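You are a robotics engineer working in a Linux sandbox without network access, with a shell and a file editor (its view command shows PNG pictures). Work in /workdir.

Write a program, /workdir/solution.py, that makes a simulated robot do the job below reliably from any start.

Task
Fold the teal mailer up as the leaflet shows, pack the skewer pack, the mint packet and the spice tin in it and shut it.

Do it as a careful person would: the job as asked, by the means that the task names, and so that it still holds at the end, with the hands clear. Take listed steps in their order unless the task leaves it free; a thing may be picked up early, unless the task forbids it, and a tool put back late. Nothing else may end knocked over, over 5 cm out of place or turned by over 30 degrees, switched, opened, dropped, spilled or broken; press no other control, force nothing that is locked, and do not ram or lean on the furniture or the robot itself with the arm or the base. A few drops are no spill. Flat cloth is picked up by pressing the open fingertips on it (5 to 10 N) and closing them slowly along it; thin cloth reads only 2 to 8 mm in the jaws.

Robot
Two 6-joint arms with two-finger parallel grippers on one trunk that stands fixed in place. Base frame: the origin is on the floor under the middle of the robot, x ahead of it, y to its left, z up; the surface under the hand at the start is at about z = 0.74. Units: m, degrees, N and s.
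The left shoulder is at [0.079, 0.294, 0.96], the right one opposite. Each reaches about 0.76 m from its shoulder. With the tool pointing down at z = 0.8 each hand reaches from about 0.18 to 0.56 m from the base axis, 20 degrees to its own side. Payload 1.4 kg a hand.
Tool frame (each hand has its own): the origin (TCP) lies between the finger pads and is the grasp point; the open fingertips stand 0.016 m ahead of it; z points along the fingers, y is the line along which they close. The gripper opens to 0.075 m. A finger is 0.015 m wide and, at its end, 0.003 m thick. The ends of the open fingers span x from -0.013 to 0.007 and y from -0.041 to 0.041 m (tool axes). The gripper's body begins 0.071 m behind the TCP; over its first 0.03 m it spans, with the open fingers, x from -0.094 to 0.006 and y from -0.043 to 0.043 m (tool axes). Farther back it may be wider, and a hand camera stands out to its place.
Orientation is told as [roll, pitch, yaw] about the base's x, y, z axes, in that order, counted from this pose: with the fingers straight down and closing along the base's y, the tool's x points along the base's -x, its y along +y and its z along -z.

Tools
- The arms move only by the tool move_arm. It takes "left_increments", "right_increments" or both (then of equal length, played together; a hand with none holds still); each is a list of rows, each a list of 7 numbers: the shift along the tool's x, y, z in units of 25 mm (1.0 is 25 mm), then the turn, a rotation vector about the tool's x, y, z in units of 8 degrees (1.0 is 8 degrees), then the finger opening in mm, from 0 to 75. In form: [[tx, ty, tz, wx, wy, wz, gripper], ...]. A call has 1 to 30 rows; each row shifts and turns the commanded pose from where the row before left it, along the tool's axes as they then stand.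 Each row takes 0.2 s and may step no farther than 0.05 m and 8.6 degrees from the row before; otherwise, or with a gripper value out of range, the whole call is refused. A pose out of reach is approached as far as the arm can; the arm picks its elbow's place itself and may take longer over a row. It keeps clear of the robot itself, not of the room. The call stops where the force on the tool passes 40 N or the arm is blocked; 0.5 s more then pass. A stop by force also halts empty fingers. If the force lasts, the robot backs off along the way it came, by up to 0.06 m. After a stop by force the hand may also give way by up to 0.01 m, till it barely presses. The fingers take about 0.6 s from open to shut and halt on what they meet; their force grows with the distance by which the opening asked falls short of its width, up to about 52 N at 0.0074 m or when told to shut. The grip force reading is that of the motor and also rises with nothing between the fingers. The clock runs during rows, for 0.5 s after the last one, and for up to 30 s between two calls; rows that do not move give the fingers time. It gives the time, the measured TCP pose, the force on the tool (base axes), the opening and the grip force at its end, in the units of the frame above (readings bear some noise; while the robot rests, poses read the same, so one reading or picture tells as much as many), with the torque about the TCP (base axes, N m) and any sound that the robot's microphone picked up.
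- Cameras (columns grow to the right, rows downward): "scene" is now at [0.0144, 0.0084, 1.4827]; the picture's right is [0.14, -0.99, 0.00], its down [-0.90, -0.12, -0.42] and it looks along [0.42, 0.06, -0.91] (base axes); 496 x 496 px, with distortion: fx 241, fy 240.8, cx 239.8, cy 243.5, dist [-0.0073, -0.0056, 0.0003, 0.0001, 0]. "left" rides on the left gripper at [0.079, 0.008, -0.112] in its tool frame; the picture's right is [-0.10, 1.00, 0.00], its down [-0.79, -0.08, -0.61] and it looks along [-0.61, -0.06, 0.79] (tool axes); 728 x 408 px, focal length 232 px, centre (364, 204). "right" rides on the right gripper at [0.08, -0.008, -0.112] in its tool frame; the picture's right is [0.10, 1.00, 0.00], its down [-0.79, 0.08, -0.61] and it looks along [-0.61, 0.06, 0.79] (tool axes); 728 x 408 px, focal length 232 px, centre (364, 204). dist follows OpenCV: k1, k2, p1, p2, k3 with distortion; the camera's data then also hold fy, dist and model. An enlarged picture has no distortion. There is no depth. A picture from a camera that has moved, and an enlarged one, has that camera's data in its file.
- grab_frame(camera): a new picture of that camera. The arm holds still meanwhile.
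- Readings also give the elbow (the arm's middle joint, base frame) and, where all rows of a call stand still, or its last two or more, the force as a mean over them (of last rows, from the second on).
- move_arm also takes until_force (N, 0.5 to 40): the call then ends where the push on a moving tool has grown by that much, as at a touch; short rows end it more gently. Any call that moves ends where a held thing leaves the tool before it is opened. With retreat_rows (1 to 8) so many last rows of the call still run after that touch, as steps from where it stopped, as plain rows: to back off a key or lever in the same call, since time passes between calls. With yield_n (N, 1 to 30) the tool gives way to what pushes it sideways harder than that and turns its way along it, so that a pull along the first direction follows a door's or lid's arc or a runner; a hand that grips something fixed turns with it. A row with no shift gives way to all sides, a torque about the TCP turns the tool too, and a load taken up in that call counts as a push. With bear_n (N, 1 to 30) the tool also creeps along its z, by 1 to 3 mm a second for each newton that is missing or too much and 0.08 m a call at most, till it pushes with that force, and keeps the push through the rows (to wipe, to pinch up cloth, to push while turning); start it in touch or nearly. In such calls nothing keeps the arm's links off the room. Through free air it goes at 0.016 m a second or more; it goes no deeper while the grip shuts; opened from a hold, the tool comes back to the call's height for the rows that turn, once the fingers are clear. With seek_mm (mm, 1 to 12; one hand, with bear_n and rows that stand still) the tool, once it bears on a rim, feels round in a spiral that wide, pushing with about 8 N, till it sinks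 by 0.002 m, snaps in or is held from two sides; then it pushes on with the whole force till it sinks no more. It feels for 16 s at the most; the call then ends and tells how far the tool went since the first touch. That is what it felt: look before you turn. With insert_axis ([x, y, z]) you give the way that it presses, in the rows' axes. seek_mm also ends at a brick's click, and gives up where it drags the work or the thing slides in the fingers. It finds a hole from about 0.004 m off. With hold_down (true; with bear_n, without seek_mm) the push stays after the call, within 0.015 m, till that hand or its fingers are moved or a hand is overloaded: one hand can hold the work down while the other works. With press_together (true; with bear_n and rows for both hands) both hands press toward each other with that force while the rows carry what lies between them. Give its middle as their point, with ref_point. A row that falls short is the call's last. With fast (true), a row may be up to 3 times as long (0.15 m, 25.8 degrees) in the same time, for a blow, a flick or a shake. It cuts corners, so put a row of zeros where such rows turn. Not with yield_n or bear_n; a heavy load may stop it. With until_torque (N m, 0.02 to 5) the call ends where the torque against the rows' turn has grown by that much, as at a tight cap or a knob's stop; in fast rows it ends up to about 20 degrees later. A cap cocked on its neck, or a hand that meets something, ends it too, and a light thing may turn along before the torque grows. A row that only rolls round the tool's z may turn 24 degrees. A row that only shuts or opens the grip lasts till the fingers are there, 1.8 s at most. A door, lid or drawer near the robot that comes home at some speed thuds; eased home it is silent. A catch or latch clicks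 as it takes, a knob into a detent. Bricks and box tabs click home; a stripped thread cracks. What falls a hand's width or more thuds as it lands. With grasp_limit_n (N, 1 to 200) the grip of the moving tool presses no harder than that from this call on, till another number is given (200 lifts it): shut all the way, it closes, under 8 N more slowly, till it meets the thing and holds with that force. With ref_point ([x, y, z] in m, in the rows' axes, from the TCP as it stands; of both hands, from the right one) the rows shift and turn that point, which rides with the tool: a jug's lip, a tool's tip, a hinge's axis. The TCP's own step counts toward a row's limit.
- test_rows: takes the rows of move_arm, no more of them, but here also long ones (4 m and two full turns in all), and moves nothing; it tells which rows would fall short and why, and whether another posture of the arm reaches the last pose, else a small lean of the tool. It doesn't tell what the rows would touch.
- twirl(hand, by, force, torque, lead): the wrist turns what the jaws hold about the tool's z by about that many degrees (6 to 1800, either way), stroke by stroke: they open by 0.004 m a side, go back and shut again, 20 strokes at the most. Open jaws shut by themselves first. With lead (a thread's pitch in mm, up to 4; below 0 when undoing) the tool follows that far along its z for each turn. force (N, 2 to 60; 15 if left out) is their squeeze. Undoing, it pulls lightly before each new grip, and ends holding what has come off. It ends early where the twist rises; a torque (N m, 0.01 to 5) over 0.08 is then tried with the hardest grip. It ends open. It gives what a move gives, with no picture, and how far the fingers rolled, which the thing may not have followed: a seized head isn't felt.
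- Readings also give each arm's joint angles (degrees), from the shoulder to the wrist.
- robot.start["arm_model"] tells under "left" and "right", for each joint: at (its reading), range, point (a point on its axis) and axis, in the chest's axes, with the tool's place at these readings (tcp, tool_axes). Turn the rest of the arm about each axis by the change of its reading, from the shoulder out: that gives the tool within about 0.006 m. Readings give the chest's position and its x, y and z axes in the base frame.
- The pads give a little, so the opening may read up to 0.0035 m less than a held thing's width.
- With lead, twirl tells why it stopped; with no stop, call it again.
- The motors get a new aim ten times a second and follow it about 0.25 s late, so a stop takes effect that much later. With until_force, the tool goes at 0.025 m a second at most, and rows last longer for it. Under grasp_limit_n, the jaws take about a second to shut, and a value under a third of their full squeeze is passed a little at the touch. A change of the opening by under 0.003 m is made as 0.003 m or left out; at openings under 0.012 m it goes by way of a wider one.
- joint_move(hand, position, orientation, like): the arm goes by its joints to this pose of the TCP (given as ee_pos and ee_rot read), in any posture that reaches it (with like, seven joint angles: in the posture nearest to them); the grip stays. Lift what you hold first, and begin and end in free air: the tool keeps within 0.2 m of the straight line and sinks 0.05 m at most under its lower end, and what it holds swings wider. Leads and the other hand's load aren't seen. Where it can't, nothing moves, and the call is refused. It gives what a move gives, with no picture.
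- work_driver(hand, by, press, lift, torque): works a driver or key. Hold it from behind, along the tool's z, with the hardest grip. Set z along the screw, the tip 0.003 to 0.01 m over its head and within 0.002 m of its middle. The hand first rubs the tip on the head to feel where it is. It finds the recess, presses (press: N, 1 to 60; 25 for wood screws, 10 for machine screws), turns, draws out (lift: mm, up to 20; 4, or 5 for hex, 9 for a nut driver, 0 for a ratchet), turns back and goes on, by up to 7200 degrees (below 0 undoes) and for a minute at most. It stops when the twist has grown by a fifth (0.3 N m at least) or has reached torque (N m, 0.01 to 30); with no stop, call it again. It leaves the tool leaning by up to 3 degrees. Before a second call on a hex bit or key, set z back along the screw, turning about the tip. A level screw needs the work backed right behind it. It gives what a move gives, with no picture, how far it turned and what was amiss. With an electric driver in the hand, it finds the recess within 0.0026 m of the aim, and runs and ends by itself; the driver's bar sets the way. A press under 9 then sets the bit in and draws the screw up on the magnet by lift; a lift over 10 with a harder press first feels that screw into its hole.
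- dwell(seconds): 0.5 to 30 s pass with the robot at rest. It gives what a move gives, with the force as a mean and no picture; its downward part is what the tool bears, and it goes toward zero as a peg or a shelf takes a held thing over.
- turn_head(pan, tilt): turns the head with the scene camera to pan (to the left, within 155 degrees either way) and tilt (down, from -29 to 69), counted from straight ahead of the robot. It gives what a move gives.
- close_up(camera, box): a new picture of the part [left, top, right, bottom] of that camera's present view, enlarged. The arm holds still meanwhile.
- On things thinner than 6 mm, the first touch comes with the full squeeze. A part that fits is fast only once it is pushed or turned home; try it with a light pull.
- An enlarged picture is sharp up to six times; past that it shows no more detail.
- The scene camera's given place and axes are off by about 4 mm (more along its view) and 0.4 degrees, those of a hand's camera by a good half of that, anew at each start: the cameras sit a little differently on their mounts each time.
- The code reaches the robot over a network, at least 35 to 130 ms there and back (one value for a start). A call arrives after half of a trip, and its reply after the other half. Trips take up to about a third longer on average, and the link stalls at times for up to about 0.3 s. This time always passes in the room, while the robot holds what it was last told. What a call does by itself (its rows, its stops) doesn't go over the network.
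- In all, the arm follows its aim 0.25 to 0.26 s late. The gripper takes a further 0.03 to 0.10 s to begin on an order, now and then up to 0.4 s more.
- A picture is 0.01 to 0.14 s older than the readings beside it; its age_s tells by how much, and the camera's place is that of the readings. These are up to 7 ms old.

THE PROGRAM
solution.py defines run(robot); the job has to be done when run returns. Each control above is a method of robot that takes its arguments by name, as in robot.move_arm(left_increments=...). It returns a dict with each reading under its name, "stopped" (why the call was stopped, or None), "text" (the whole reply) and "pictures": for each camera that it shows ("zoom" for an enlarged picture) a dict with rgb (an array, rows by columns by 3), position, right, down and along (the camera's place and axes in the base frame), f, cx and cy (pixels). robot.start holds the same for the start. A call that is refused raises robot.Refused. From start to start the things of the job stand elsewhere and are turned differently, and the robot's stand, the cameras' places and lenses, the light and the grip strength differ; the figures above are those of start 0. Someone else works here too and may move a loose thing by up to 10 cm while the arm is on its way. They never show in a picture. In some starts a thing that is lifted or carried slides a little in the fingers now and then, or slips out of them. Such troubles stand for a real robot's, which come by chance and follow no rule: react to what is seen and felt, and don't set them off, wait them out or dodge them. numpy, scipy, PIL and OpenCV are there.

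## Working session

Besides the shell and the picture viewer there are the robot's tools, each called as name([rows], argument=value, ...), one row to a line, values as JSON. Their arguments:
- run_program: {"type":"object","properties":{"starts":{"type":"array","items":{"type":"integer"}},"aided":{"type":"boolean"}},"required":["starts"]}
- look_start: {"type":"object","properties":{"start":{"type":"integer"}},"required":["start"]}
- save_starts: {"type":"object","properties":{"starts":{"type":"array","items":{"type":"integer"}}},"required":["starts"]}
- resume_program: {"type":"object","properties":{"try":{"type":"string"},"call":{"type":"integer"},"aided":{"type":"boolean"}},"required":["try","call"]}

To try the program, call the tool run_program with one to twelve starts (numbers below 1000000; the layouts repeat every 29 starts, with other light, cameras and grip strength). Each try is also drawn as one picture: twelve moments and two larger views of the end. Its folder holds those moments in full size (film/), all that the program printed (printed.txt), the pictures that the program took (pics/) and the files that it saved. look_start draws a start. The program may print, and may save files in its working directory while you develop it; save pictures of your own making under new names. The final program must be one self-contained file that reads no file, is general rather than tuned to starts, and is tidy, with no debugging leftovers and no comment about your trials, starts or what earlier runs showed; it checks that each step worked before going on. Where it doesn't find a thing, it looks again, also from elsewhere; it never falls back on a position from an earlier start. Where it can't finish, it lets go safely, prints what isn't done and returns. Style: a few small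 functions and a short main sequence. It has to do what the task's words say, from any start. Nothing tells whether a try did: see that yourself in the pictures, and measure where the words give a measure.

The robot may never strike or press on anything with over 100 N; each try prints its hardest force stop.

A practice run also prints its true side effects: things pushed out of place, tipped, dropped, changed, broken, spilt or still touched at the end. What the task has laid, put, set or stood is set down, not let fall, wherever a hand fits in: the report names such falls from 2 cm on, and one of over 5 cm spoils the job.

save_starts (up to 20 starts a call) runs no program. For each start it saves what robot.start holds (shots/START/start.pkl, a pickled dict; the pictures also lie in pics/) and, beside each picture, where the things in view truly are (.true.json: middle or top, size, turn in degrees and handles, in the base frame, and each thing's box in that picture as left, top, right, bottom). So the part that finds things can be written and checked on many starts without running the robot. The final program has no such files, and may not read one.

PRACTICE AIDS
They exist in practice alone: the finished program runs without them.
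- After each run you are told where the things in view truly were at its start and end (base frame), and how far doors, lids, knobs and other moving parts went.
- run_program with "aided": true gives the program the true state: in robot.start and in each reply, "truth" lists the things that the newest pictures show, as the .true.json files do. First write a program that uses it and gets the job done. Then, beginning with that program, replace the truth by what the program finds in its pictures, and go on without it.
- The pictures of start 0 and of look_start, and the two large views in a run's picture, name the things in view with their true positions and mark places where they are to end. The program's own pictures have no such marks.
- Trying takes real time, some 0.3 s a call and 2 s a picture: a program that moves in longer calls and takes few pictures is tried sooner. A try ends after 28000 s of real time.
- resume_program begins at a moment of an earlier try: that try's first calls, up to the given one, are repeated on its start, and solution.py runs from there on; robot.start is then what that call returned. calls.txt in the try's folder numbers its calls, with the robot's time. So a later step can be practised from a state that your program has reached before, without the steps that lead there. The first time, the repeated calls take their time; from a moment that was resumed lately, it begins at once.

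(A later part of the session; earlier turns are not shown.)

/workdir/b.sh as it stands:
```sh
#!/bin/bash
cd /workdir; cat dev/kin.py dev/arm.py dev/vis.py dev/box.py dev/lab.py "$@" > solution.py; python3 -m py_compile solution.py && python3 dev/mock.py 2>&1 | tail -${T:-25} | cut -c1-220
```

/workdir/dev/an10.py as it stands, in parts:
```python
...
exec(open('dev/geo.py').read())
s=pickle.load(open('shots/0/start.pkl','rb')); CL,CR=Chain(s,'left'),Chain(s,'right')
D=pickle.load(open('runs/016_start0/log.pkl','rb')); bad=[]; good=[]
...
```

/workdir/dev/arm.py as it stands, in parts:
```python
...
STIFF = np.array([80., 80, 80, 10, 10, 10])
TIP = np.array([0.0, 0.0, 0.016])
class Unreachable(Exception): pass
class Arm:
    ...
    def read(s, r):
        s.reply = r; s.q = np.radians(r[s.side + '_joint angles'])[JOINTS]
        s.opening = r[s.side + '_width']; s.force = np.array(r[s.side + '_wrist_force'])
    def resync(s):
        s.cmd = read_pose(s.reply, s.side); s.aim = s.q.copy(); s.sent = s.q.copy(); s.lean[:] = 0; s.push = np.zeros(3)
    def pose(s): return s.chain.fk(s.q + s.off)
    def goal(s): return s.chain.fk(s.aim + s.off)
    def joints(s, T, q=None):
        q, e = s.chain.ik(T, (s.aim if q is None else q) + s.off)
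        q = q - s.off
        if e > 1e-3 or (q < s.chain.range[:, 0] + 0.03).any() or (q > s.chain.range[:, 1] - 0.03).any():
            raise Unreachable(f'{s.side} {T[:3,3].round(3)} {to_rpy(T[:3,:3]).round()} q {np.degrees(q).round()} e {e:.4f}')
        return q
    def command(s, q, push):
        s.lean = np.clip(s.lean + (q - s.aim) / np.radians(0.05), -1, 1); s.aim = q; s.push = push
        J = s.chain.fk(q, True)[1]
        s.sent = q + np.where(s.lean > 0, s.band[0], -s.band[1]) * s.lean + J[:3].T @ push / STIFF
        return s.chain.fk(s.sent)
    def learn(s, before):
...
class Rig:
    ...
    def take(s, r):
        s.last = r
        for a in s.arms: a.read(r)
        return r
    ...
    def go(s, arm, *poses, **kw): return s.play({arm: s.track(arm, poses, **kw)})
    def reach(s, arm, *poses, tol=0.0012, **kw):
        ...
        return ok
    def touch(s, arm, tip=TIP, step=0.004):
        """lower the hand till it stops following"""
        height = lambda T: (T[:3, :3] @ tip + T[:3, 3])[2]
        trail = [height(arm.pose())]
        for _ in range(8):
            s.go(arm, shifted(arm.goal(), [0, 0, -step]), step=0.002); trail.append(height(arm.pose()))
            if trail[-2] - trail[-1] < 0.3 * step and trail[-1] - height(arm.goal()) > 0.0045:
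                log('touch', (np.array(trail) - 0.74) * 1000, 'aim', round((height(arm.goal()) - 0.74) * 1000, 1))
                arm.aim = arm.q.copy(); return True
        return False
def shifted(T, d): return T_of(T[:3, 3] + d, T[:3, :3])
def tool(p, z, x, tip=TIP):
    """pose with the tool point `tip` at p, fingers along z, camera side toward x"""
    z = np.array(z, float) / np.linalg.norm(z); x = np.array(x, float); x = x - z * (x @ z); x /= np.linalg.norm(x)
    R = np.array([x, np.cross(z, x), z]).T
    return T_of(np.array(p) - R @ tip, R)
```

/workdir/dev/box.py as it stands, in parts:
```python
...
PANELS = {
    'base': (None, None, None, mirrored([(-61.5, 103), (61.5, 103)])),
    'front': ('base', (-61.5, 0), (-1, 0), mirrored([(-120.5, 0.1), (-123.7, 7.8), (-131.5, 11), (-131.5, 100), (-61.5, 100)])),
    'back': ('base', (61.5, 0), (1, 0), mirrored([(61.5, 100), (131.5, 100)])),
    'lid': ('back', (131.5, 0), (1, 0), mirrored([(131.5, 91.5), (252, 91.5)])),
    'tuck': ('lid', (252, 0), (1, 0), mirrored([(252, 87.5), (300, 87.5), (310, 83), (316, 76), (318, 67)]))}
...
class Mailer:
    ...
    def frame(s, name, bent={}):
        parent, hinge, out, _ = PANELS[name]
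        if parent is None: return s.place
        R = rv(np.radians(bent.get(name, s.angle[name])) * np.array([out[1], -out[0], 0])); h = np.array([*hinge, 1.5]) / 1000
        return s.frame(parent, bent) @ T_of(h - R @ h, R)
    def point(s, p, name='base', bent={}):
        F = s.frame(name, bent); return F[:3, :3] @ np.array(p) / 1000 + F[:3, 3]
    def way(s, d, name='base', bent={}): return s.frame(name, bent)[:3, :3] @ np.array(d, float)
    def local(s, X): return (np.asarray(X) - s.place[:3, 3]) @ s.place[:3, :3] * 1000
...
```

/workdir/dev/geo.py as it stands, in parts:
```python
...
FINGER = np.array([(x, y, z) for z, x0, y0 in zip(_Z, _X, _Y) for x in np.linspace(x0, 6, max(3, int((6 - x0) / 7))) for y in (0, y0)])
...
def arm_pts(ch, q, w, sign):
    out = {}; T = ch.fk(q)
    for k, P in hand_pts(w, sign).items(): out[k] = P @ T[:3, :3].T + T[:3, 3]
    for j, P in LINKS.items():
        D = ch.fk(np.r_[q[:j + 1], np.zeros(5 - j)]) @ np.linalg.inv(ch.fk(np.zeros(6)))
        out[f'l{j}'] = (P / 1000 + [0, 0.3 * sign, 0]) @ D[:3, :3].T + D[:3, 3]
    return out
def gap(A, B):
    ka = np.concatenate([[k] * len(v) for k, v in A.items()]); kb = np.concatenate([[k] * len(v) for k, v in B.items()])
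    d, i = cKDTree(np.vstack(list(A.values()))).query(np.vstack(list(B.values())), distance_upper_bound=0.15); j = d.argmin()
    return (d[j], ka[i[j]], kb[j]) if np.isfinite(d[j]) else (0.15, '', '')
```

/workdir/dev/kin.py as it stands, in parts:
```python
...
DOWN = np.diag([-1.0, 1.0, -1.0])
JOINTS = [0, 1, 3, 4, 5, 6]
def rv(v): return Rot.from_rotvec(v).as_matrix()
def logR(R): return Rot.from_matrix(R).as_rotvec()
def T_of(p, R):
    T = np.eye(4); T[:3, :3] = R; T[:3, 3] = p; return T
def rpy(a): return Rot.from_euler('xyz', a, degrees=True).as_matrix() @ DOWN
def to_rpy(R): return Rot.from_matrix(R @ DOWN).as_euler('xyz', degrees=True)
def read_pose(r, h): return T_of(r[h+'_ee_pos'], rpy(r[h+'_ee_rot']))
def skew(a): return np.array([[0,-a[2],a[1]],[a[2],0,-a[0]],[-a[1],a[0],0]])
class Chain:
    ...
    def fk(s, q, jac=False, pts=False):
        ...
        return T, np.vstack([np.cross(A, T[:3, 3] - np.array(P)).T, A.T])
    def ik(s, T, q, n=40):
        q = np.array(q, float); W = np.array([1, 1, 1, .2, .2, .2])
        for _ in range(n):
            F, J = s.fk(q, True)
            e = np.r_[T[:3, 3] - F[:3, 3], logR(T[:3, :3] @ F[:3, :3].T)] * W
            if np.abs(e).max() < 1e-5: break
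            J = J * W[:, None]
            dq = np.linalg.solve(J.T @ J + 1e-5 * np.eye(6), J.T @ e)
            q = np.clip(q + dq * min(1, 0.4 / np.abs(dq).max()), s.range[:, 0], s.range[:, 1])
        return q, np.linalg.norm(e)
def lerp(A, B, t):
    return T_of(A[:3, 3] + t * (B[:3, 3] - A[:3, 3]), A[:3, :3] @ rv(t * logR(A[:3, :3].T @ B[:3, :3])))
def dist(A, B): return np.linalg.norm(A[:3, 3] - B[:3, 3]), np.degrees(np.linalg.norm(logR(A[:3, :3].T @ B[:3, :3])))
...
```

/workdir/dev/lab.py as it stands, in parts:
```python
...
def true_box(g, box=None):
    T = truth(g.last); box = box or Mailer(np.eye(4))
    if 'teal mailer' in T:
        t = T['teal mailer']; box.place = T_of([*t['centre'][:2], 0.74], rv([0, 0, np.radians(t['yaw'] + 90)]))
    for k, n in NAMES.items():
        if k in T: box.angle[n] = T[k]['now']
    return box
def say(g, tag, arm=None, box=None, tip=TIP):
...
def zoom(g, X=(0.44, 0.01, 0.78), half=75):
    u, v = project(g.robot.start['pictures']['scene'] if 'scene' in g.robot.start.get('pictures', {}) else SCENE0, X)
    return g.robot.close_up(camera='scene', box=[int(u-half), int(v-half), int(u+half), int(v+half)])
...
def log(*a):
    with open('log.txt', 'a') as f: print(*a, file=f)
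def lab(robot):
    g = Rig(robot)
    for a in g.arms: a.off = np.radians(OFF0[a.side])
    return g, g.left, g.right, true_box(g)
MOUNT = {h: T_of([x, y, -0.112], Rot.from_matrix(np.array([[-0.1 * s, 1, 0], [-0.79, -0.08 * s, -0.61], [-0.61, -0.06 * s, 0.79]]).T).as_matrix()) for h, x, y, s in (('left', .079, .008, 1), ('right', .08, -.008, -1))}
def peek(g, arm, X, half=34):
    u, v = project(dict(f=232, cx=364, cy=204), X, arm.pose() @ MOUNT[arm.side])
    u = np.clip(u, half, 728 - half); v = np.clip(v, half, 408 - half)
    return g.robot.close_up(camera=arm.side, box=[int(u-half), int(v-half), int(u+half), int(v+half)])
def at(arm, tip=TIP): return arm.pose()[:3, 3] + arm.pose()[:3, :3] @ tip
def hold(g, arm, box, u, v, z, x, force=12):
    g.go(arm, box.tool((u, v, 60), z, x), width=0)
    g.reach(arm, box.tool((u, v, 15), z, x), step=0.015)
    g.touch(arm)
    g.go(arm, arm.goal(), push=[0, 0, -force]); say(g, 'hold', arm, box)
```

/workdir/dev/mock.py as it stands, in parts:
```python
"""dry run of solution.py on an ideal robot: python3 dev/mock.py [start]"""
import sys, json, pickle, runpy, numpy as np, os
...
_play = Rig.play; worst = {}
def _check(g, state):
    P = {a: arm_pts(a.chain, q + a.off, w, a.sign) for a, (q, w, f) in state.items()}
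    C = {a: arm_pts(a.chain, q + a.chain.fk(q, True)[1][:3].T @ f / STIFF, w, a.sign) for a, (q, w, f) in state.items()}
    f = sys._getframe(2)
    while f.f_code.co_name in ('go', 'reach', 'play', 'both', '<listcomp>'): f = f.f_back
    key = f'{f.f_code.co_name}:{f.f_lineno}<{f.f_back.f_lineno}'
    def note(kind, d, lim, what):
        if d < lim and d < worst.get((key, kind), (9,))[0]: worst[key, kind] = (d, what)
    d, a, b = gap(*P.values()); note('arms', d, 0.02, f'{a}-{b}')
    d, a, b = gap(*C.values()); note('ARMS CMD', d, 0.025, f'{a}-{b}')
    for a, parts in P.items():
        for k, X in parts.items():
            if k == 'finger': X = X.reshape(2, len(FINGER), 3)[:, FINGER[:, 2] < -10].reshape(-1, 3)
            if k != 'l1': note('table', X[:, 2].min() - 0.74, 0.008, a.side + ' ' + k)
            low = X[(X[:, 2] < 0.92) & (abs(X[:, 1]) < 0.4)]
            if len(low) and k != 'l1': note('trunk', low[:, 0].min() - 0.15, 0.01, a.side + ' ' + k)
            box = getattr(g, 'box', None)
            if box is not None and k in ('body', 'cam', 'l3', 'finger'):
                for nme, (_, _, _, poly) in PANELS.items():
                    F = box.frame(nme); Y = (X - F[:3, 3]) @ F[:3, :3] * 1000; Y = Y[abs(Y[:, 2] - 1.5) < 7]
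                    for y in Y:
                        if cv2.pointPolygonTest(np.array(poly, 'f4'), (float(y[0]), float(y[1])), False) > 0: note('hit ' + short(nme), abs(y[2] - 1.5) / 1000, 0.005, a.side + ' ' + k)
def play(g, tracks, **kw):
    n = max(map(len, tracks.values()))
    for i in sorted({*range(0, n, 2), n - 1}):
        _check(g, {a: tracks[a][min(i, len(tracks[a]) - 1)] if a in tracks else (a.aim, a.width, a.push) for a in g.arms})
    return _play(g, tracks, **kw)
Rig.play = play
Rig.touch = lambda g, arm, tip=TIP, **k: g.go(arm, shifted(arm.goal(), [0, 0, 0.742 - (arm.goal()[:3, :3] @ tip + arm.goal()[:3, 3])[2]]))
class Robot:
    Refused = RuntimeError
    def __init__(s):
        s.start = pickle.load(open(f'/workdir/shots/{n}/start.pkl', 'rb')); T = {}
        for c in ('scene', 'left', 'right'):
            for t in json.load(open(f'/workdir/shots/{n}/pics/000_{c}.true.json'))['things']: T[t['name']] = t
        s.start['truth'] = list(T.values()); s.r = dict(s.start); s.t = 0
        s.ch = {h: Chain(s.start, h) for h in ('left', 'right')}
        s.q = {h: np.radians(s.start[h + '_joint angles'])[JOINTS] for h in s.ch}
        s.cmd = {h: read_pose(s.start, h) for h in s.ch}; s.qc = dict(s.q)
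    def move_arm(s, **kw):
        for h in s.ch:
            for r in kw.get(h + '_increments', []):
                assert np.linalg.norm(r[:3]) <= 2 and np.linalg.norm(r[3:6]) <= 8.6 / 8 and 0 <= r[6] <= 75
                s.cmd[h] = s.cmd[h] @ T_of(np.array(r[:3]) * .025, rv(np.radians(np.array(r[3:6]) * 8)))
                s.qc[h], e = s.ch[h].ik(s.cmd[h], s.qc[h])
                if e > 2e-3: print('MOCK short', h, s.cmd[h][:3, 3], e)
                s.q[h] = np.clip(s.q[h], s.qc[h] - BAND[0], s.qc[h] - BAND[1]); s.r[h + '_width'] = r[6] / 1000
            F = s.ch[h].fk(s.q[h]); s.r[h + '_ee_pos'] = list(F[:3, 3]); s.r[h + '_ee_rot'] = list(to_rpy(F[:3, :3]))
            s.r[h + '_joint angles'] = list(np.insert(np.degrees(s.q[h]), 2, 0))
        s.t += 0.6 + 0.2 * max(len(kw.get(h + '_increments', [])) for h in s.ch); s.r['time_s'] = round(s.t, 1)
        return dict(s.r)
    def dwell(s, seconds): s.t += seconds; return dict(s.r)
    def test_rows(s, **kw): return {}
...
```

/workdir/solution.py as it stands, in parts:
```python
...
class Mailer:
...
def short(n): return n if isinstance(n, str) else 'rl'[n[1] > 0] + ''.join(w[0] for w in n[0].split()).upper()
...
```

run_program(starts=[0], aided=true)

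```text
start 0: the program ran to its end; ended at 145 s after 132 calls; force stops 0; side effects: kit box is still touched; picture: runs/029_start0/film.png
truly, at the start (base frame, m): teal mailer middle [0.424, 0.016, 0.741], turned -90.0 degrees; skewer pack middle [0.3, -0.295, 0.748], turned -112.0 degrees; teal mailer inside top [0.428, 0.016, 0.743], turned -90.0 degrees; mint packet middle [0.284, 0.262, 0.748], turned -157.0 degrees; spice tin middle [0.228, 0.411, 0.748], turned -64.0 degrees; teal mailer left front ear middle [0.329, 0.144, 0.741], turned to -0.0 degrees (shut 90.0, open 0.0); teal mailer front wall middle [0.327, 0.017, 0.741], turned to 0.0 degrees (shut 90.0, open 0.0); teal mailer right front ear middle [0.327, -0.111, 0.741], turned to -0.0 degrees (shut 90.0, open 0.0); teal mailer left wall top middle [0.425, 0.194, 0.741], turned to 0.0 degrees (shut 90.0, open 0.0); teal mailer left inner wall middle [0.425, 0.232, 0.741], turned to 0.0 degrees (shut 90.0, open 0.0); teal mailer left outer wall middle [0.425, 0.155, 0.741], turned to 0.0 degrees (shut 90.0, open 0.0); teal mailer right outer wall middle [0.423, -0.123, 0.741], turned to 0.0 degrees (shut 90.0, open 0.0); teal mailer right wall top middle [0.423, -0.162, 0.741], turned to 0.0 degrees (shut 90.0, open 0.0); teal mailer left back ear middle [0.52, 0.143, 0.741], turned to 0.0 degrees (shut 90.0, open 0.0); teal mailer right inner wall middle [0.422, -0.2, 0.741], turned to 0.0 degrees (shut 90.0, open 0.0); teal mailer right back ear middle [0.519, -0.112, 0.741], turned to 0.0 degrees (shut 90.0, open 0.0)
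truly, at the end (base frame, m): teal mailer middle [0.434, 0.009, 0.741], turned -85.0 degrees; skewer pack middle [0.3, -0.295, 0.748], turned -112.0 degrees; teal mailer inside top [0.438, 0.009, 0.743], turned -85.0 degrees; mint packet middle [0.284, 0.262, 0.748], turned -157.0 degrees; spice tin middle [0.228, 0.411, 0.748], turned -64.0 degrees; teal mailer back wall middle [0.531, 0.017, 0.742], turned to 0.1 degrees (shut 90.0, open 0.0); teal mailer front wall middle [0.338, 0.001, 0.741], turned to -0.0 degrees (shut 90.0, open 0.0); teal mailer right front ear middle [0.35, -0.126, 0.742], turned to 0.0 degrees (shut 90.0, open 0.0); teal mailer left back ear middle [0.519, 0.144, 0.742], turned to 0.0 degrees (shut 90.0, open 0.0); teal mailer left outer wall middle [0.423, 0.147, 0.742], turned to 0.1 degrees (shut 90.0, open 0.0); teal mailer lid middle [0.626, 0.025, 0.742], turned to -0.1 degrees (shut 90.0, open 0.0); teal mailer right back ear middle [0.54, -0.11, 0.742], turned to 0.1 degrees (shut 90.0, open 0.0); teal mailer right outer wall middle [0.446, -0.13, 0.742], turned to 0.2 degrees (shut 90.0, open 0.0); teal mailer left wall top middle [0.419, 0.186, 0.742], turned to -0.0 degrees (shut 90.0, open 0.0); teal mailer left front ear middle [0.328, 0.128, 0.742], turned to 0.0 degrees (shut 90.0, open 0.0); teal mailer left lid wing middle [0.616, 0.143, 0.742], turned to -0.0 degrees (shut 90.0, open 0.0)
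truly, parts that move: teal mailer left front ear turns from 90 (shut) to 0 (open) degrees: -0 at the start, -0 to -0 on the way, 0 at the end; teal mailer front wall turns from 90 (shut) to 0 (open) degrees: 0 at the start, 0 to 11.1 on the way, -0 at the end; teal mailer right front ear turns from 90 (shut) to 0 (open) degrees: -0 at the start, -0 to -0 on the way, 0 at the end; teal mailer left wall top turns from 90 (shut) to 0 (open) degrees: 0 at the start, 0 to 0 on the way, -0 at the end; teal mailer left inner wall turns from 90 (shut) to 0 (open) degrees: 0 at the start, 0 to 0 on the way, 0 at the end; teal mailer left outer wall turns from 90 (shut) to 0 (open) degrees: 0 at the start, 0 to 0.1 on the way, 0.1 at the end; teal mailer right outer wall turns from 90 (shut) to 0 (open) degrees: 0 at the start, 0 to 0.2 on the way, 0.2 at the end; teal mailer right wall top turns from 90 (shut) to 0 (open) degrees: 0 at the start, -0.1 to 0 on the way, -0.1 at the end
```

```bash
cd /workdir; grep -v ^touch $(ls -d runs/* | tail -1)/log.txt
```

```text
[13] hold: [0.424, 0.015, 0.741] -90.0 t0  | tip [44.6  1.2  9.3] err [-0.7  2.1 -2.5] F [-2.4  3.4 20. ] w 0.0 
[24] 8 8 0.0 h 2.4: [0.426, 0.014, 0.742] -89.0 t0 front=9 | tip [-126.6  -60.2   15.6] err [ 2.8 -0.2 -3.8] F [-7.1 -0.4 -7.5] w 40.7 
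[40] 10 8 0.0 h 2.5: [0.428, 0.012, 0.742] -88.0 t0 front=9 | tip [-126.9  -61.8   15.4] err [ 2.6 -1.7 -4. ] F [-8.5 -0.9 -7.7] w 40.7 
[54] 6 8 0.0 h 2.1: [0.428, 0.012, 0.742] -88.0 t0 front=9 | tip [-130.5  -60.3   15.1] err [-1.  -0.3 -3.9] F [-7.8 -0.4 -7.4] w 40.5 
[70] 8 8 0.15 h 1.6: [0.43, 0.011, 0.741] -88.0 t0  | tip [-89.2 -46.4  36.3] err [40.2 13.7 17.8] F [ 0.5  1.4 -4.4] w 40.0 
[83] 8 3 0.0 h 3.0: [0.43, 0.011, 0.742] -87.0 t0 front=11 | tip [-128.5  -61.1   18.3] err [ 0.9 -1.1 -1.7] F [-8.9 -0.3 -7. ] w 40.7 
[98] 8 14 0.0 h 2.6: [0.43, 0.011, 0.742] -87.0 t0 front=10 | tip [-129.1  -61.2   16.8] err [ 0.3 -1.2 -2.7] F [-9.5 -0.4 -7.6] w 40.7 
[112] 6 3 0.15 h 1.7: [0.431, 0.01, 0.742] -87.0 t1 front=10 | tip [-129.9  -59.2   18.3] err [-0.5  0.8 -0.3] F [-8.2 -0.1 -7.6] w 40.5 
[128] 10 8 0.15 h 1.2: [0.432, 0.01, 0.742] -86.0 t0 front=11 | tip [-127.7  -61.3   17.3] err [ 1.7 -1.3 -0.8] F [-10.1  -1.9  -7.2] w 40.7 
[144] 8 8 0.3 h 0.6: [0.434, 0.009, 0.741] -85.0 t0  | tip [-67.8 -37.9  52. ] err [61.6 22.1 34.5] F [-1.   0.  -1.9] w 40.0 
```

```bash
cd /workdir
python3 - <<'EOF'
s=open('dev/mock.py').read()
s=s.replace("def _check(g, state):","def _check(g, state, bent={}):").replace("F = box.frame(nme);","F = box.frame(nme, bent);")
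s=s.replace("""    for i in sorted({*range(0, n, 2), n - 1}):
        _check(g, {a: tracks[a][min(i, len(tracks[a]) - 1)] if a in tracks else (a.aim, a.width, a.push) for a in g.arms})""",
"""    for i in sorted({*range(0, n, 2), n - 1}):
        st = {a: tracks[a][min(i, len(tracks[a]) - 1)] if a in tracks else (a.aim, a.width, a.push) for a in g.arms}
        bent = {}
        for q, _, _ in st.values(): bent.update(TRACE.get(q.tobytes(), {}))
        _check(g, st, bent)""")
s=s.replace("""if k == 'finger': X = X.reshape(2, len(FINGER), 3)[:, FINGER[:, 2] < -10].reshape(-1, 3)""","""if k == 'finger': X = X.reshape(2, len(FINGER), 3)[:, FINGER[:, 2] < -25].reshape(-1, 3)""")
s=s.replace("k in ('body', 'cam', 'l3', 'finger')","k in ('body', 'cam', 'l3', 'l2', 'finger')")
s=s.replace("s.start['truth'] = list(T.values());","s.start['truth'] = [t for t in T.values() if 'mailer ' not in t['name']];")
s=s.replace("    def dwell(","""    def joint_move(s, hand, position, orientation, like):
        s.cmd[hand] = T_of(position, rpy(orientation)); s.qc[hand], e = s.ch[hand].ik(s.cmd[hand], np.radians(like)[JOINTS]); assert e < 1e-3
        return s.move_arm(**{hand + '_increments': [[0] * 6 + [s.r[hand + '_width'] * 1000]]})
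    def dwell(""")
s=s.replace("while f.f_code.co_name in ('go', 'reach', 'play', 'both', '<listcomp>')","while f.f_code.co_name in ('go', 'reach', 'play', 'both', '<listcomp>', '<lambda>', 'settle', 'follow')")
s=s.replace("key = f'{f.f_code.co_name}:{f.f_lineno}<{f.f_back.f_lineno}'","key = f'{f.f_code.co_name}:{f.f_lineno}<{f.f_back.f_code.co_name}:{f.f_back.f_lineno}'")
s=s.replace("what)\n    d, a, b = gap(*P","what + ' ' + str([round(v) for v in bent.values()] or ''))\n    d, a, b = gap(*P")
open('dev/mock.py','w').write(s)
s=open('dev/arm.py').read()
s=s.replace("s.lean[:] = 0; s.push = np.zeros(3)","s.lean[:] = 0; s.push = np.zeros(3); s.extra = np.zeros(6)")
s=s.replace("""s.lean = np.clip(s.lean + (q - s.aim) / np.radians(0.05), -1, 1); s.aim = q; s.push = push""","""if (q != s.aim).any(): s.extra = s.extra * 0.5
        s.lean = np.clip(s.lean + (q - s.aim) / np.radians(0.05), -1, 1); s.aim = q; s.push = push""")
s=s.replace("+ J[:3].T @ push / STIFF\n","+ J[:3].T @ push / STIFF + s.extra\n")
s=s.replace("    def touch(s","""    def settle(s, arm, rounds=3):
        \"\"\"lean harder till the hand is at its aim\"\"\"
        for _ in range(rounds):
            if dist(arm.pose(), arm.goal())[0] < 0.0012: break
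            arm.extra = np.clip(arm.extra + 0.9 * (arm.aim - arm.q), -6 / STIFF / 8, 6 / STIFF / 8) if 0 else arm.extra + 0.9 * (arm.aim - arm.q)
            if not s.play({arm: [(arm.aim, arm.width, arm.push)]}): break
    def touch(s""").replace("np.clip(arm.extra + 0.9 * (arm.aim - arm.q), -6 / STIFF / 8, 6 / STIFF / 8) if 0 else ","")
s=s.replace("""log('touch', (np.array(trail) - 0.74) * 1000, 'aim', round((height(arm.goal()) - 0.74) * 1000, 1))
                ""","")
open('dev/arm.py','w').write(s)
s=open('dev/lab.py').read()
s=s[:s.index("def hold(g")]
s=s.replace("    return g, g.left, g.right, true_box(g)","    g.box = true_box(g)\n    return g, g.left, g.right, g.box")
s=s.replace("def lab(robot):\n","def lab(robot):\n    if 'arm_model' not in robot.start: log('no model', list(robot.start))\n")
s+="TRACE = {}\ndef trace(q, bent): TRACE[q.tobytes()] = bent\n"
open('dev/lab.py','w').write(s)
EOF
cat > dev/fold.py <<'EOF'
UP = np.array([0, 0, 1.0])
CREASE = 1.1
def rest(angle): return max(0, 0.63 * (angle - 12))
def hold(g, arm, box, p, z, x, force=16):
    """press the blank to the table at p with the shut fingertips"""
    g.go(arm, box.tool((*p, 100), z, x), width=0, step=0.04, turn=8)
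    g.reach(arm, box.tool((*p, 16), z, x), step=0.02)
    g.touch(arm)
    g.go(arm, arm.goal(), push=-force * UP); say(g, 'hold', arm, box)
def brace(arm, push): return [(arm.aim, arm.width, np.array(push, float))]
def lift_off(g, arm, by=0.1):
    g.play({arm: brace(arm, [0, 0, 0])}); g.go(arm, shifted(arm.goal(), by * UP), step=0.04)
def pry(g, arm, holder, box, name, edge, x, force, lift, top, width=40):
    """raise a flat panel by its edge, with the friction of one finger pad"""
    inward = -np.array([*PANELS[name][2], 0.]); arm_mm = (np.array(PANELS[name][1]) - edge) @ inward[:2]
    z = 0.12 * inward - UP; R = box.tool((0, 0, 0), z, x)[:3, :3]; way = box.way(inward)
    pad = np.array([0, -np.sign(R[:, 1] @ way) * width / 2000, TIP[2]])
    pose = lambda s, h: box.tool(np.array([*edge, h]) + s * inward, z, x, pad)
    g.go(arm, pose(-12, 100), pose(-12, 25), width=width, step=0.04, turn=8)
    g.reach(arm, pose(-7, 10)); g.touch(arm, pad)
    h = box.local(at(arm, pad))[2]; down = holder.push
    g.go(arm, pose(0, h), push=2 * way - 2 * UP, step=0.003)
    g.play({arm: brace(arm, force * way - 2 * UP), holder: brace(holder, down - 0.4 * force * way)})
    track = []; q = arm.aim; a = 0
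    while a < top:
        a += np.degrees(min(2.5 + a / 5, 7) / arm_mm); r = np.radians(a); k = np.radians(max(0, a - 20))
        q = arm.joints(pose(arm_mm * (1 - np.cos(r)), h + arm_mm * np.sin(r)), q); trace(q, {name: a})
        track.append((q, width, force * min(1, 1.3 - a / 100) * (np.cos(k) * way - np.sin(k) * UP) + UP * min(a / 2, lift)))
    g.play({arm: track}); say(g, f'pry {h:.1f}', arm, box, pad)
    g.play({arm: brace(arm, [0, 0, 0]), holder: brace(holder, down)})
    return pose, h, arm_mm
def against(box, name, bent, p, z, x, gap=0):
    """pose with the shut fingertips at the point p of a panel's outer face"""
    R = box.tool((0, 0, 0), z, x)[:3, :3]; n = box.way(UP, name, bent)
    return tool(box.point((*p, -gap - 6 * abs(n @ R[:, 0]) - 3 * abs(n @ R[:, 1])), name, bent), R[:, 2], R[:, 0])
def sweep(g, arm, box, name, keys, force, step, on=None):
    """fold the panel through keys: (angle, point on the panel, finger direction, camera side)"""
    angles = [k[0] for k in keys]; track = []; q = arm.aim
    for a in np.linspace(angles[0], angles[-1], int((angles[-1] - angles[0]) / step) + 2):
        p, z, x = ([np.interp(a, angles, c) for c in np.array([k[i] for k in keys]).T] for i in (1, 2, 3))
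        q = arm.joints(against(box, on or name, {name: a}, p, z, x), q); trace(q, {name: a})
        track.append((q, 0, force * box.way(UP, on or name, {name: a})))
    g.play({arm: track}); box.angle[name] = angles[-1]; say(g, 'swept', arm, box); g.settle(arm); say(g, 'settled', arm, box)
    g.take(g.robot.dwell(seconds=9)); say(g, 'held', arm, box)
    return track
def back_out(g, arm, box, name, track):
    """let the panel spring back on the fingertips"""
    angle = box.angle[name]; k = int(len(track) * 0.55)
    g.play({arm: [(q, 0, np.zeros(3)) for q, _, _ in track[:-k:-2]]}); box.angle[name] = rest(angle)
def back_wall(g, box):
    L, R = g.left, g.right
    g.go(R, box.tool((-140, -100, 120), [0, .1, -1], [0, -1, 0]), step=0.04, turn=8)
    hold(g, L, box, (110, 20), [0.3, -0.55, -0.8], [-0.4, 1, 0]); true_box(g, box)
    pose, h, r = pry(g, R, L, box, 'back', np.array([-131.5, -40]), [0, -1, 0], 5, 1.5, 42)
EOF
sed -i 's/dev\/lab.py "\$@"/dev\/lab.py dev\/fold.py "$@"/' b.sh; grep -n "'back'" dev/box.py | head -2
```

```text
6:    'back': ('base', (61.5, 0), (1, 0), mirrored([(61.5, 100), (131.5, 100)])),
7:    'lid': ('back', (131.5, 0), (1, 0), mirrored([(131.5, 91.5), (252, 91.5)])),
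```

```bash
cd /workdir; python3 - <<'EOF'
s=open('dev/fold.py').read()
s=s.replace("def pry(g, arm, holder, box, name, edge, x, force, lift, top, width=40):","def pry(g, arm, holder, box, edge, inward, arm_mm, x, force, lift, top, name=None, width=40):")
s=s.replace("""    inward = -np.array([*PANELS[name][2], 0.]); arm_mm = (np.array(PANELS[name][1]) - edge) @ inward[:2]
""","""    inward = np.array([*inward, 0.])
""").replace("trace(q, {name: a})\n        track.append((q, width","trace(q, {name: a} if name else {})\n        track.append((q, width")
s=s.replace("""    return pose, h, arm_mm
""","""    g.go(arm, shifted(arm.goal(), 0.012 * (UP - way)), pose(-15, arm_mm * np.sin(r) + 15), step=0.03)
""")
s=s[:s.index("def back_wall")]
s+='''def back_wall(g, box):
    L, R = g.left, g.right
    g.go(R, box.tool((-140, -100, 120), [0, .1, -1], [0, -1, 0]), step=0.04, turn=8)
    hold(g, L, box, (112, 20), [0.25, -0.55, -0.8], [-0.4, 1, 0]); true_box(g, box)
    pry(g, R, L, box, (-131.5, -40), (1, 0), 193, [0, -1, 0], 5, 1.5, 44); say(g, 'off')
    g.go(R, shifted(R.goal(), [0, -0.08, 0]), step=0.04)
    lift_off(g, L); box.angle['back'] = 18; true_box(g, box); say(g, 'V')
    z, x = [0.3, -0.87, -0.4], [-1, 0, 0]
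    g.go(L, box.tool((190, 190, 130), z, x), step=0.04, turn=8)
    hold(g, R, box, (-40, -10), [0.7, 0.3, -0.65], [0, -1, 0]); true_box(g, box)
    g.reach(L, box.tool((200, 175, 40), z, x), box.tool((200, 165, 16), z, x), box.tool((198, 125, 14), z, x), step=0.015); say(g, 'under', L, box); peek(g, L, at(L), 150)
    keys = [(8, (200, 122), z, x), (25, (200, 105), z, x), (45, (200, 85), [0.15, -1, -0.25], x), (70, (200, 75), [0.05, -1, -0.3], x), (100, (200, 70), [0.1, -1, -0.45], x), (142, (200, 65), [0.1, -1, -0.7], x)]
    track = sweep(g, L, box, 'back', keys, 1.6, 4, 'lid'); zoom(g)
    back_out(g, L, box, 'back', track)
    g.go(L, shifted(L.goal(), [0.01, 0.11, 0.03]), step=0.03); say(g, 'free'); zoom(g)
    lift_off(g, R, 0.05); true_box(g, box)
def front_wall(g, box):
    L, R = g.left, g.right
    g.go(R, box.tool((-140, -100, 120), [0, .1, -1], [0, -1, 0]), step=0.04, turn=8)
    g.go(L, box.tool((-30, 190, 160), [0.1, -0.66, -0.75], [-0.4, 1, 0]), step=0.04, turn=8)
    hold(g, L, box, (15, 15), [0.1, -0.7, -0.7], [-0.1, 1, 0]); true_box(g, box)
    pry(g, R, L, box, (-131.5, -70), (1, 0), 70, [0, -1, 0], 7.5, 2.5, 66, 'front'); say(g, 'off'); box.angle['front'] = 30; true_box(g, box)
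    z, x = [0.45, 0.2, -0.87], [0, -1, 0]
    g.go(R, box.tool((-145, -60, 50), z, x), width=0)
    g.reach(R, box.tool((-135, -60, 14), z, x), step=0.015); say(g, 'under', R, box)
    keys = [(20, (-120, -60), z, x), (60, (-116, -60), z, x), (100, (-116, -60), z, x), (147, (-116, -60), [0.1, 0.3, -0.9], x)]
    track = sweep(g, R, box, 'front', keys, 4, 5); zoom(g)
    back_out(g, R, box, 'front', track)
    g.go(R, shifted(R.goal(), [-0.01, 0, 0.08]), step=0.03); say(g, 'free'); zoom(g)
'''
open('dev/fold.py','w').write(s)
EOF
cat > dev/m1.py <<'EOF'
def run(robot):
    g, L, R, box = lab(robot)
    back_wall(g, box); front_wall(g, box)
EOF
./b.sh dev/m1.py
```

```text
pry:282<back_wall:305 ARMS CMD 20 l2-l3 
back_wall:311<run:332 table 1 left body 
sweep:294<back_wall:313 table 4 left body [8]
sweep:294<back_wall:313 hit lW 0 left finger [32]
sweep:294<back_wall:313 hit tuck 1 right l3 [142]
back_out:300<back_wall:314 hit lW 0 left finger [79]
back_out:300<back_wall:314 hit tuck 1 right l3 [142]
Traceback (most recent call last):
  File "/workdir/dev/mock.py", line 72, in <module>
    try: run(r)
         ~~~^^^
  File "/workdir/solution.py", line 332, in run
    back_wall(g, box); front_wall(g, box)
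    ~~~~~~~~~^^^^^^^^
  File "/workdir/solution.py", line 315, in back_wall
    g.go(L, shifted(L.goal(), [0.01, 0.11, 0.03]), step=0.03); say(g, 'free'); zoom(g)
    ~~~~^^^^^^^^^^^^^^^^^^^^^^^^^^^^^^^^^^^^^^^^^^^^^^^^^^^^^
  File "/workdir/solution.py", line 121, in go
    def go(s, arm, *poses, **kw): return s.play({arm: s.track(arm, poses, **kw)})
                                                      ~~~~~~~^^^^^^^^^^^^^^^^^^
  File "/workdir/solution.py", line 118, in track
    q = arm.joints(T, q); out.append((q, width, np.array(push, float)))
  File "/workdir/solution.py", line 73, in joints
    raise Unreachable(f'{s.side} {T[:3,3].round(3)} {to_rpy(T[:3,:3]).round()} q {np.degrees(q).round()} e {e:.4f}')
<run_path>.Unreachable: left [0.5 0.2 0.9] [-71.  -1.   3.] q [ -9.  77.  25.  94.  19. -15.] e 0.0074
```

```bash
cd /workdir; python3 - <<'EOF'
import pickle, numpy as np
s=pickle.load(open('shots/0/start.pkl','rb')); m=s['arm_model']['left']; print(m['range'], m['at'])
s=open('dev/kin.py').read()
a=s.index("    def ik(s"); b=s.index("def lerp")
s=s[:a]+'''    def ik(s, T, q, low=None, high=None):
        """joints that put the fingertips where T has them, and turn the hand as near to T as they can"""
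        low = s.range[:, 0] if low is None else low; high = s.range[:, 1] if high is None else high
        q = np.clip(q, low, high); weight = np.array([1, 1, 1, .01, .01, .01])
        for _ in range(60):
            F, J = s.fk(q, True); lever = F[:3, :3] @ TIP
            J[:3] -= skew(lever) @ J[3:]; J *= weight[:, None]
            e = np.r_[T[:3, 3] + T[:3, :3] @ TIP - F[:3, 3] - lever, logR(T[:3, :3] @ F[:3, :3].T)] * weight
            for _ in range(2):
                dq = np.linalg.solve(J.T @ J + 1e-7 * np.eye(6), J.T @ e)
                J[:, ((q <= low) & (dq < 0)) | ((q >= high) & (dq > 0))] = 0
            if np.abs(dq).max() < 1e-4: break
            q = np.clip(q + dq * min(1, 0.2 / np.abs(dq).max()), low, high)
        return q, np.linalg.norm(e[:3]), np.degrees(np.linalg.norm(e[3:]) * 100)
'''+s[b:]
s=s.replace("JOINTS = [0, 1, 3, 4, 5, 6]\n","JOINTS = [0, 1, 3, 4, 5, 6]\nTIP = np.array([0.0, 0.0, 0.016])\n")
open('dev/kin.py','w').write(s)
s=open('dev/arm.py').read()
s=s.replace("TIP = np.array([0.0, 0.0, 0.016])\n","")
a=s.index("        q, e = s.chain.ik("); b=s.index("        return q\n")
s=s[:a]+'''        low, high = s.chain.range.T + s.off + MARGIN
        q, miss, turn = s.chain.ik(T, (s.aim if q is None else q) + s.off, low, high)
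        q = q - s.off; s.turned = turn
        if miss > 1e-3 or turn > 25:
            raise Unreachable(f'{s.side} {T[:3,3].round(3).tolist()} {to_rpy(T[:3,:3]).round()} q {np.degrees(q).round()} e {miss:.4f} {turn:.0f}')
'''+s[b:]
s=s.replace("class Unreachable","MARGIN = np.radians([[3, 3, 3, 3, 3, 3], [-3, -3, -3, -3, -3, -3]])\nclass Unreachable")
s=s.replace("        return s.chain.fk(s.sent)","        s.sent = np.clip(s.sent, *(s.chain.range.T + MARGIN / 4))\n        return s.chain.fk(s.sent)")
open('dev/arm.py','w').write(s)
s=open('dev/mock.py').read()
s=s.replace("s.qc[h], e = s.ch","s.qc[h], e, _ = s.ch").replace("s.qc[hand], e = s.ch","s.qc[hand], e, _ = s.ch")
s=s.replace("Rig.play = play\n","""Rig.play = play
_joints = Arm.joints
def joints(a, T, q=None):
    q = _joints(a, T, q); f = sys._getframe(1)
    while f.f_code.co_name in ('go', 'reach', 'track', 'both', '<listcomp>', '<lambda>'): f = f.f_back
    key = (f'{f.f_code.co_name}:{f.f_lineno}<{f.f_back.f_code.co_name}:{f.f_back.f_lineno}', 'leaned')
    if a.turned > 3 and a.turned / 1000 > worst.get(key, (0,))[0]: worst[key] = (a.turned / 1000, a.side + str(np.degrees(q).round()))
    return q
Arm.joints = joints
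""")
open('dev/mock.py','w').write(s)
EOF
./b.sh dev/m1.py
```

```text
[[-148.0, 173.0], [-88.0, 118.0], [0.0, 0.0], [2.0, 175.0], [-88.0, 88.0], [2.0, 178.0], [-118.0, 118.0]] [15.98, 13.44, 0.0, 96.43, 71.14, 90.19, 15.4]
pry:287<front_wall:329 ARMS CMD 16 body-finger [2]
pry:287<front_wall:329 hit lid 0 left l3 [2]
pry:287<front_wall:329 hit tuck 3 left l3 [2]
pry:287<front_wall:329 arms 3 body-finger [69]
pry:288<front_wall:329 arms 3 body-finger [69]
pry:288<front_wall:329 hit lid 0 left l3 [69]
pry:288<front_wall:329 hit tuck 3 left l3 [69]
pry:289<front_wall:329 arms 8 body-finger 
pry:289<front_wall:329 hit lid 0 left l3 
pry:289<front_wall:329 hit tuck 3 left l3 
front_wall:331<run:339 hit lid 0 left l3 
front_wall:331<run:339 hit tuck 3 left l3 
front_wall:332<run:339 hit lid 0 left l3 
front_wall:332<run:339 hit tuck 3 left l3 
sweep:301<front_wall:334 hit lid 0 left l3 [20]
sweep:301<front_wall:334 hit tuck 3 left l3 [20]
sweep:301<front_wall:334 hit front 0 left finger [137]
sweep:301<front_wall:334 arms 3 body-finger [137]
back_out:307<front_wall:335 arms 4 body-finger [147]
back_out:307<front_wall:335 hit front 0 left body [108]
back_out:307<front_wall:335 hit lid 0 left l3 [147]
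back_out:307<front_wall:335 hit tuck 3 left l3 [147]
front_wall:336<run:339 hit lid 0 left l3 
front_wall:336<run:339 hit tuck 3 left l3 
mock ok 108 s
```

```bash
cd /workdir; cat > dev/plan.py <<'EOF'
"""offline pose design: exec after solution.py"""
import sys, pickle, runpy, os, numpy as np
os.chdir('/tmp')
globals().update({k: v for k, v in runpy.run_path('/workdir/solution.py').items() if not k.startswith('__')})
exec(open('/workdir/dev/geo.py').read())
START = pickle.load(open('/workdir/shots/0/start.pkl', 'rb'))
L, R = Arm(START, 'left'), Arm(START, 'right')
for a in (L, R): a.off = np.radians([0, -2.5, 4, -4, 0, 0])
box = Mailer(T_of([0.42, 0, 0.74], np.eye(3)))
HULL = {}
for n, (_, _, _, poly) in PANELS.items():
    P = cv2.convexHull(np.array(poly, 'f4'))[:, 0].astype(float); E = np.roll(P, -1, 0) - P; N = np.c_[E[:, 1], -E[:, 0]] / np.linalg.norm(E, axis=1)[:, None]
    if ((P.mean(0) - P[0]) @ N[0]) > 0: N = -N
    HULL[n] = (N, (N * P).sum(1))
def clear(arm, T, w=0, bent={}, skip=(), q0=None, tipfree=28):
    """joints, points, and least clearance (mm) with its reason"""
    try: q = arm.joints(T, q0)
    except Unreachable: return None, None, (-100, 'reach')
    P = arm_pts(arm.chain, q + arm.off, w, arm.sign); out = [(30 - 4 * arm.turned, 'leaned')]
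    parts = dict(P); parts['finger'] = P['finger'].reshape(2, len(FINGER), 3)[:, FINGER[:, 2] < 16 - tipfree].reshape(-1, 3); parts.pop('l1')
    X = np.vstack(list(parts.values())); K = np.concatenate([[k] * len(v) for k, v in parts.items()]); bonus = np.where(K == 'finger', 8, 0)
    d = (X[:, 2] - 0.743) * 1000 + bonus; out.append((d.min(), 'table ' + K[d.argmin()]))
    d = np.maximum(X[:, 0] - 0.15, X[:, 2] - 0.92) * 1000; out.append((d.min(), 'trunk ' + K[d.argmin()]))
    for n, (N, c) in HULL.items():
        if n in skip: continue
        F = box.frame(n, bent)
        if F[2, 2] > 0.9999 and F[2, 3] < 0.7405: continue
        Y = (X - F[:3, 3]) @ F[:3, :3] * 1000
        d = np.hypot(np.maximum((Y[:, :2] @ N.T - c).max(1), 0), Y[:, 2] - 1.5) - 5 + bonus; out.append((d.min(), short(n) + ' ' + K[d.argmin()]))
    return q, P, min(out)
def pair(a, b):
    if a[1] is None or b[1] is None: return (-100, 'reach')
    d, i, j = gap(a[1], b[1]); return (d * 1000 - 10, f'arms {i}-{j}')
def cmd(arm, c, w, push):
    if c[0] is None: return c
    return c[0], arm_pts(arm.chain, c[0] + arm.chain.fk(c[0], True)[1][:3].T @ np.array(push, float) / STIFF, w, arm.sign), c[2]
def zx(az, tilt, roll):
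    """finger direction from azimuth and tilt; camera side: roll 0 = underside of the lean, 90 = to the left of it"""
    az, tilt, roll = np.radians([az, tilt, roll]); h = np.array([np.cos(az), np.sin(az), 0]); z = np.sin(tilt) * h - np.cos(tilt) * UP
    return z, np.cos(roll) * (-np.cos(tilt) * h - np.sin(tilt) * UP) + np.sin(roll) * np.cross(UP, h)
def search(f, p, sd, n=500, lo=-np.inf, hi=np.inf, cap=22, seed=0):
    """f(p) -> list of (clearance, reason)"""
    rng = np.random.default_rng(seed); p0 = np.array(p, float); sd = np.array(sd, float)
    def score(p):
        o = f(p); v = np.minimum([x[0] for x in o], cap); return v.min() + 0.2 * v.mean() - 0.15 * (((p - p0) / np.maximum(sd, 1e-9)) ** 2).sum(), o
    best = p0; sb, ob = score(best)
    for i in range(n):
        c = np.clip(best + sd * rng.normal(size=len(sd)) * (rng.random(len(sd)) < 0.5) * rng.choice([1, .4, .15]), lo, hi); s, o = score(c)
        if s > sb: best, sb, ob = c, s, o
    print(np.round(best).tolist(), [(round(a), b) for a, b in sorted(ob)[:5]])
    return best
def draw(states, bent={}, out='/tmp/m.png'):
    img = np.full((500, 1500, 3), 255, 'u1')
    views = [lambda X: np.c_[250 - X[:, 1] * 650, 540 - X[:, 0] * 650], lambda X: np.c_[480 + X[:, 0] * 650, 480 - (X[:, 2] - .74) * 650], lambda X: np.c_[1250 - X[:, 1] * 650, 480 - (X[:, 2] - .74) * 650]]
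    for v in views:
        for s, col in zip(states, ((200, 0, 0), (0, 0, 200))):
            for x, y in v(np.vstack(list(s[1].values()))).astype(int): cv2.circle(img, (x, y), 1, col)
        for n, (_, _, _, poly) in PANELS.items(): cv2.polylines(img, [v(np.array([box.point((*p, 1.5), n, bent) for p in poly])).astype('i4')], True, (0, 140, 0), 2)
    cv2.imwrite(out, img)
EOF
cat > /tmp/p1.py <<'EOF'
exec(open('/workdir/dev/plan.py').read())
box.angle['back'] = 84
def f(p):
    u, v, az, tilt, roll, pv, proll = p[:7]
    H = clear(L, box.tool((u, v, 3), *zx(az, tilt, roll)), 0, {'front': 66}); o = [H[2]]
    for a in (0, 66):
        r = np.radians(a); P = clear(R, box.tool((-61.5 - 70 * np.cos(r), pv, 1 + 70 * np.sin(r)), [.12, 0, -1], [0, -1, 0], [0, .02 * (1), .016]), 40, {'front': a}, ['front'])
        o += [P[2], pair(H, P), pair(cmd(L, H, 0, [-3, 0, -16]), cmd(R, P, 40, [7.5 - a / 20, 0, -a / 20]))]
    o.append((22 - max(0, v - pv - 70) / 4, 'offset'))
    return o
for g0 in ([15, 15, -82, 45, 0, -70, 0], [10, 15, -70, 45, -90, -70, 0], [10, 15, -70, 45, 90, -70, 0]):
    search(f, g0, [10, 20, 15, 10, 40, 20, 0], 300, [-30, -50, -180, 0, -180, -85, 0], [20, 90, 180, 57, 180, 50, 0])
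def f(p):
    u, v, az, tilt, roll, pv = p[:6]; o = []
    for a, k in ((30, 6), (100, 6), (148, 9)):
        H = clear(L, box.tool((u, v, 3), *zx(az, tilt, roll)), 0, {'front': a})
        P = clear(R, against(box, 'front', {'front': a}, (-116, pv), *zx(*p[k:k + 3])), 0, {'front': a}, ['front'])
        o += [H[2], P[2], pair(H, P)]
    return o
for roll in (0, -90, 90):
    search(f, [22, 50, -82, 40, roll, -60, 25, 30, -60, 60, 20, -30], [8, 20, 15, 10, 40, 15, 10, 4, 30, 30, 8, 30], 300, [-30, -50, -180, 0, -180, -85, -90, 25, -180, -180, 0, -180], [40, 90, 180, 57, 180, 50] + [180] * 6)
box.angle['back'] = 0
def f(p):
    u, v, az, tilt, roll = p[:5]; o = []
    for a in (120, 145):
        H = clear(R, box.tool((u, v, 3), *zx(az, tilt, roll)), 0, {'back': a})
        P = clear(L, against(box, 'lid', {'back': a}, (200, 65), [0.1, -1, -0.7], [-1, 0, 0]), 0, {'back': a}, ['lid', ('wing', 1)])
        o += [H[2], P[2], pair(H, P)]
    return o
for roll in (0, -90, 90):
    search(f, [-45, -10, 25, 50, roll], [8, 20, 15, 10, 40], 200, [-58, -50, -180, 0, -180], [0, 90, 180, 57, 180])
EOF
time python3 /tmp/p1.py
```

```text
[7.0, 67.0, -39.0, 43.0, -52.0, -49.0, 0.0] [(11, 'offset'), (15, 'front cam'), (23, 'arms l3-l3'), (27, 'arms cam-finger'), (28, 'arms l3-l3')]
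[3.0, 29.0, -43.0, 44.0, -58.0, -72.0, 0.0] [(14, 'offset'), (15, 'front cam'), (16, 'arms cam-finger'), (21, 'arms l3-l3'), (22, 'arms l3-l3')]
[15.0, 31.0, -77.0, 50.0, 34.0, -84.0, 0.0] [(11, 'offset'), (11, 'arms body-body'), (11, 'table cam'), (12, 'arms body-finger'), (30, 'leaned')]
[18.0, 90.0, -77.0, 40.0, 10.0, -68.0, 18.0, 31.0, -71.0, 65.0, 24.0, -30.0] [(4, 'lFE finger'), (5, 'lW l3'), (5, 'lW l3'), (25, 'rFE finger'), (28, 'rFE finger')]
[14.0, 90.0, -63.0, 34.0, -103.0, -60.0, 20.0, 30.0, -90.0, 67.0, 23.0, -42.0] [(3, 'lBE finger'), (3, 'lBE finger'), (3, 'lBE finger'), (19, 'trunk body'), (30, 'leaned')]
[29.0, 71.0, -68.0, 42.0, 17.0, -63.0, 22.0, 29.0, -22.0, 31.0, 28.0, 6.0] [(4, 'front finger'), (6, 'lFE body'), (8, 'lBE body'), (20, 'lid body'), (24, 'trunk cam')]
[-48.0, -26.0, 25.0, 49.0, -90.0] [(-3, 'lid body'), (4, 'trunk l2'), (26, 'tuck finger'), (30, 'leaned'), (46, 'arms body-finger')]
[-44.0, -11.0, 13.0, 57.0, -79.0] [(-1, 'tuck l3'), (0, 'trunk l2'), (26, 'arms body-finger'), (26, 'tuck finger'), (30, 'leaned')]
[-51.0, -10.0, 25.0, 47.0, 90.0] [(-5, 'tuck body'), (16, 'table body'), (26, 'tuck finger'), (30, 'leaned'), (69, 'arms body-finger')]
real	1m26.356s
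user	1m24.550s
sys	0m0.098s
```

```bash
cd /workdir; tail -4 runs/025_start0/calls.txt | cut -c1-400; grep -h -i "blocked" runs/*/calls.txt runs/*/printed.txt runs/*/log.txt | cut -c1-420 | head -8
```

```text
67 106.1 s move_arm
68 107.6 s move_arm
69 107.7 s close_up
70 109.3 s move_arm
STOP stopped in row 3 (left hand): the arm was blocked (hand on something o ['row 2 (row 2: the arm would meet the other arm; short by 0.017 m and 3.0 degrees)']
STOP stopped in row 1 (left hand): the arm was blocked (hand on something o []
```

```bash
cd /workdir; cat > dev/e13.py <<'EOF'
def run(robot):
    g, L, R, box = lab(robot)
    g.go(R, box.tool((-140, -200, 120), [0, .1, -1], [0, -1, 0]), step=0.04, turn=8)
    for p, z, x in (((20, 60), [0.22, -0.67, -0.7], [-0.1, 1, 0]), ((-46, 10), [0.76, -0.28, -0.59], [0.3, 1, 0]), ((195, 30), [0.75, -0.55, -0.8], [-1, 0, 0])):
        hold(g, L, box, p, z, x, 10)
        for F in (14, 18, 22, 26, 30):
            ok = g.play({L: brace(L, [0, 0, -F])}); d = dist(L.cmd, read_pose(g.last, 'left'))
            ok2 = ok and g.go(R, shifted(R.goal(), [0, 0, 0.05]), R.goal())
            log(F, ok, ok2, np.array(d) * [1000, 1], np.degrees(L.sent - L.q), L.force, box.local(at(L)))
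            if not ok2: log(g.last['stopped']); break
        lift_off(g, L); say(g, 'up', L, box)
    r = g.take(robot.joint_move(hand='left', position=g.last['left_ee_pos'], orientation=g.last['left_ee_rot'], like=g.last['left_joint angles'])); log(r['text'][:300])
    L.resync(); g.reach(L, box.tool((0, 50, 100), [0, 0, -1], [-1, 0, 0])); say(g, 'after', L, box); log(np.degrees(L.band), np.degrees(L.sent - L.q))
EOF
./b.sh dev/e13.py
```

```text
hold:265<run:341 trunk 0 left l2 
hold:266<run:341 table 8 left body 
hold:266<run:341 trunk 0 left l2 
hold:267<run:341 table 8 left body 
hold:267<run:341 trunk 0 left l2 
run:343<<module>:80 table 8 left body 
run:343<<module>:80 trunk 0 left l2 
run:344<<module>:80 table 8 left body 
run:344<<module>:80 trunk 0 left l2 
lift_off:270<run:347 table 8 left body 
lift_off:270<run:347 trunk 0 left l2 
mock ok 74 s
```

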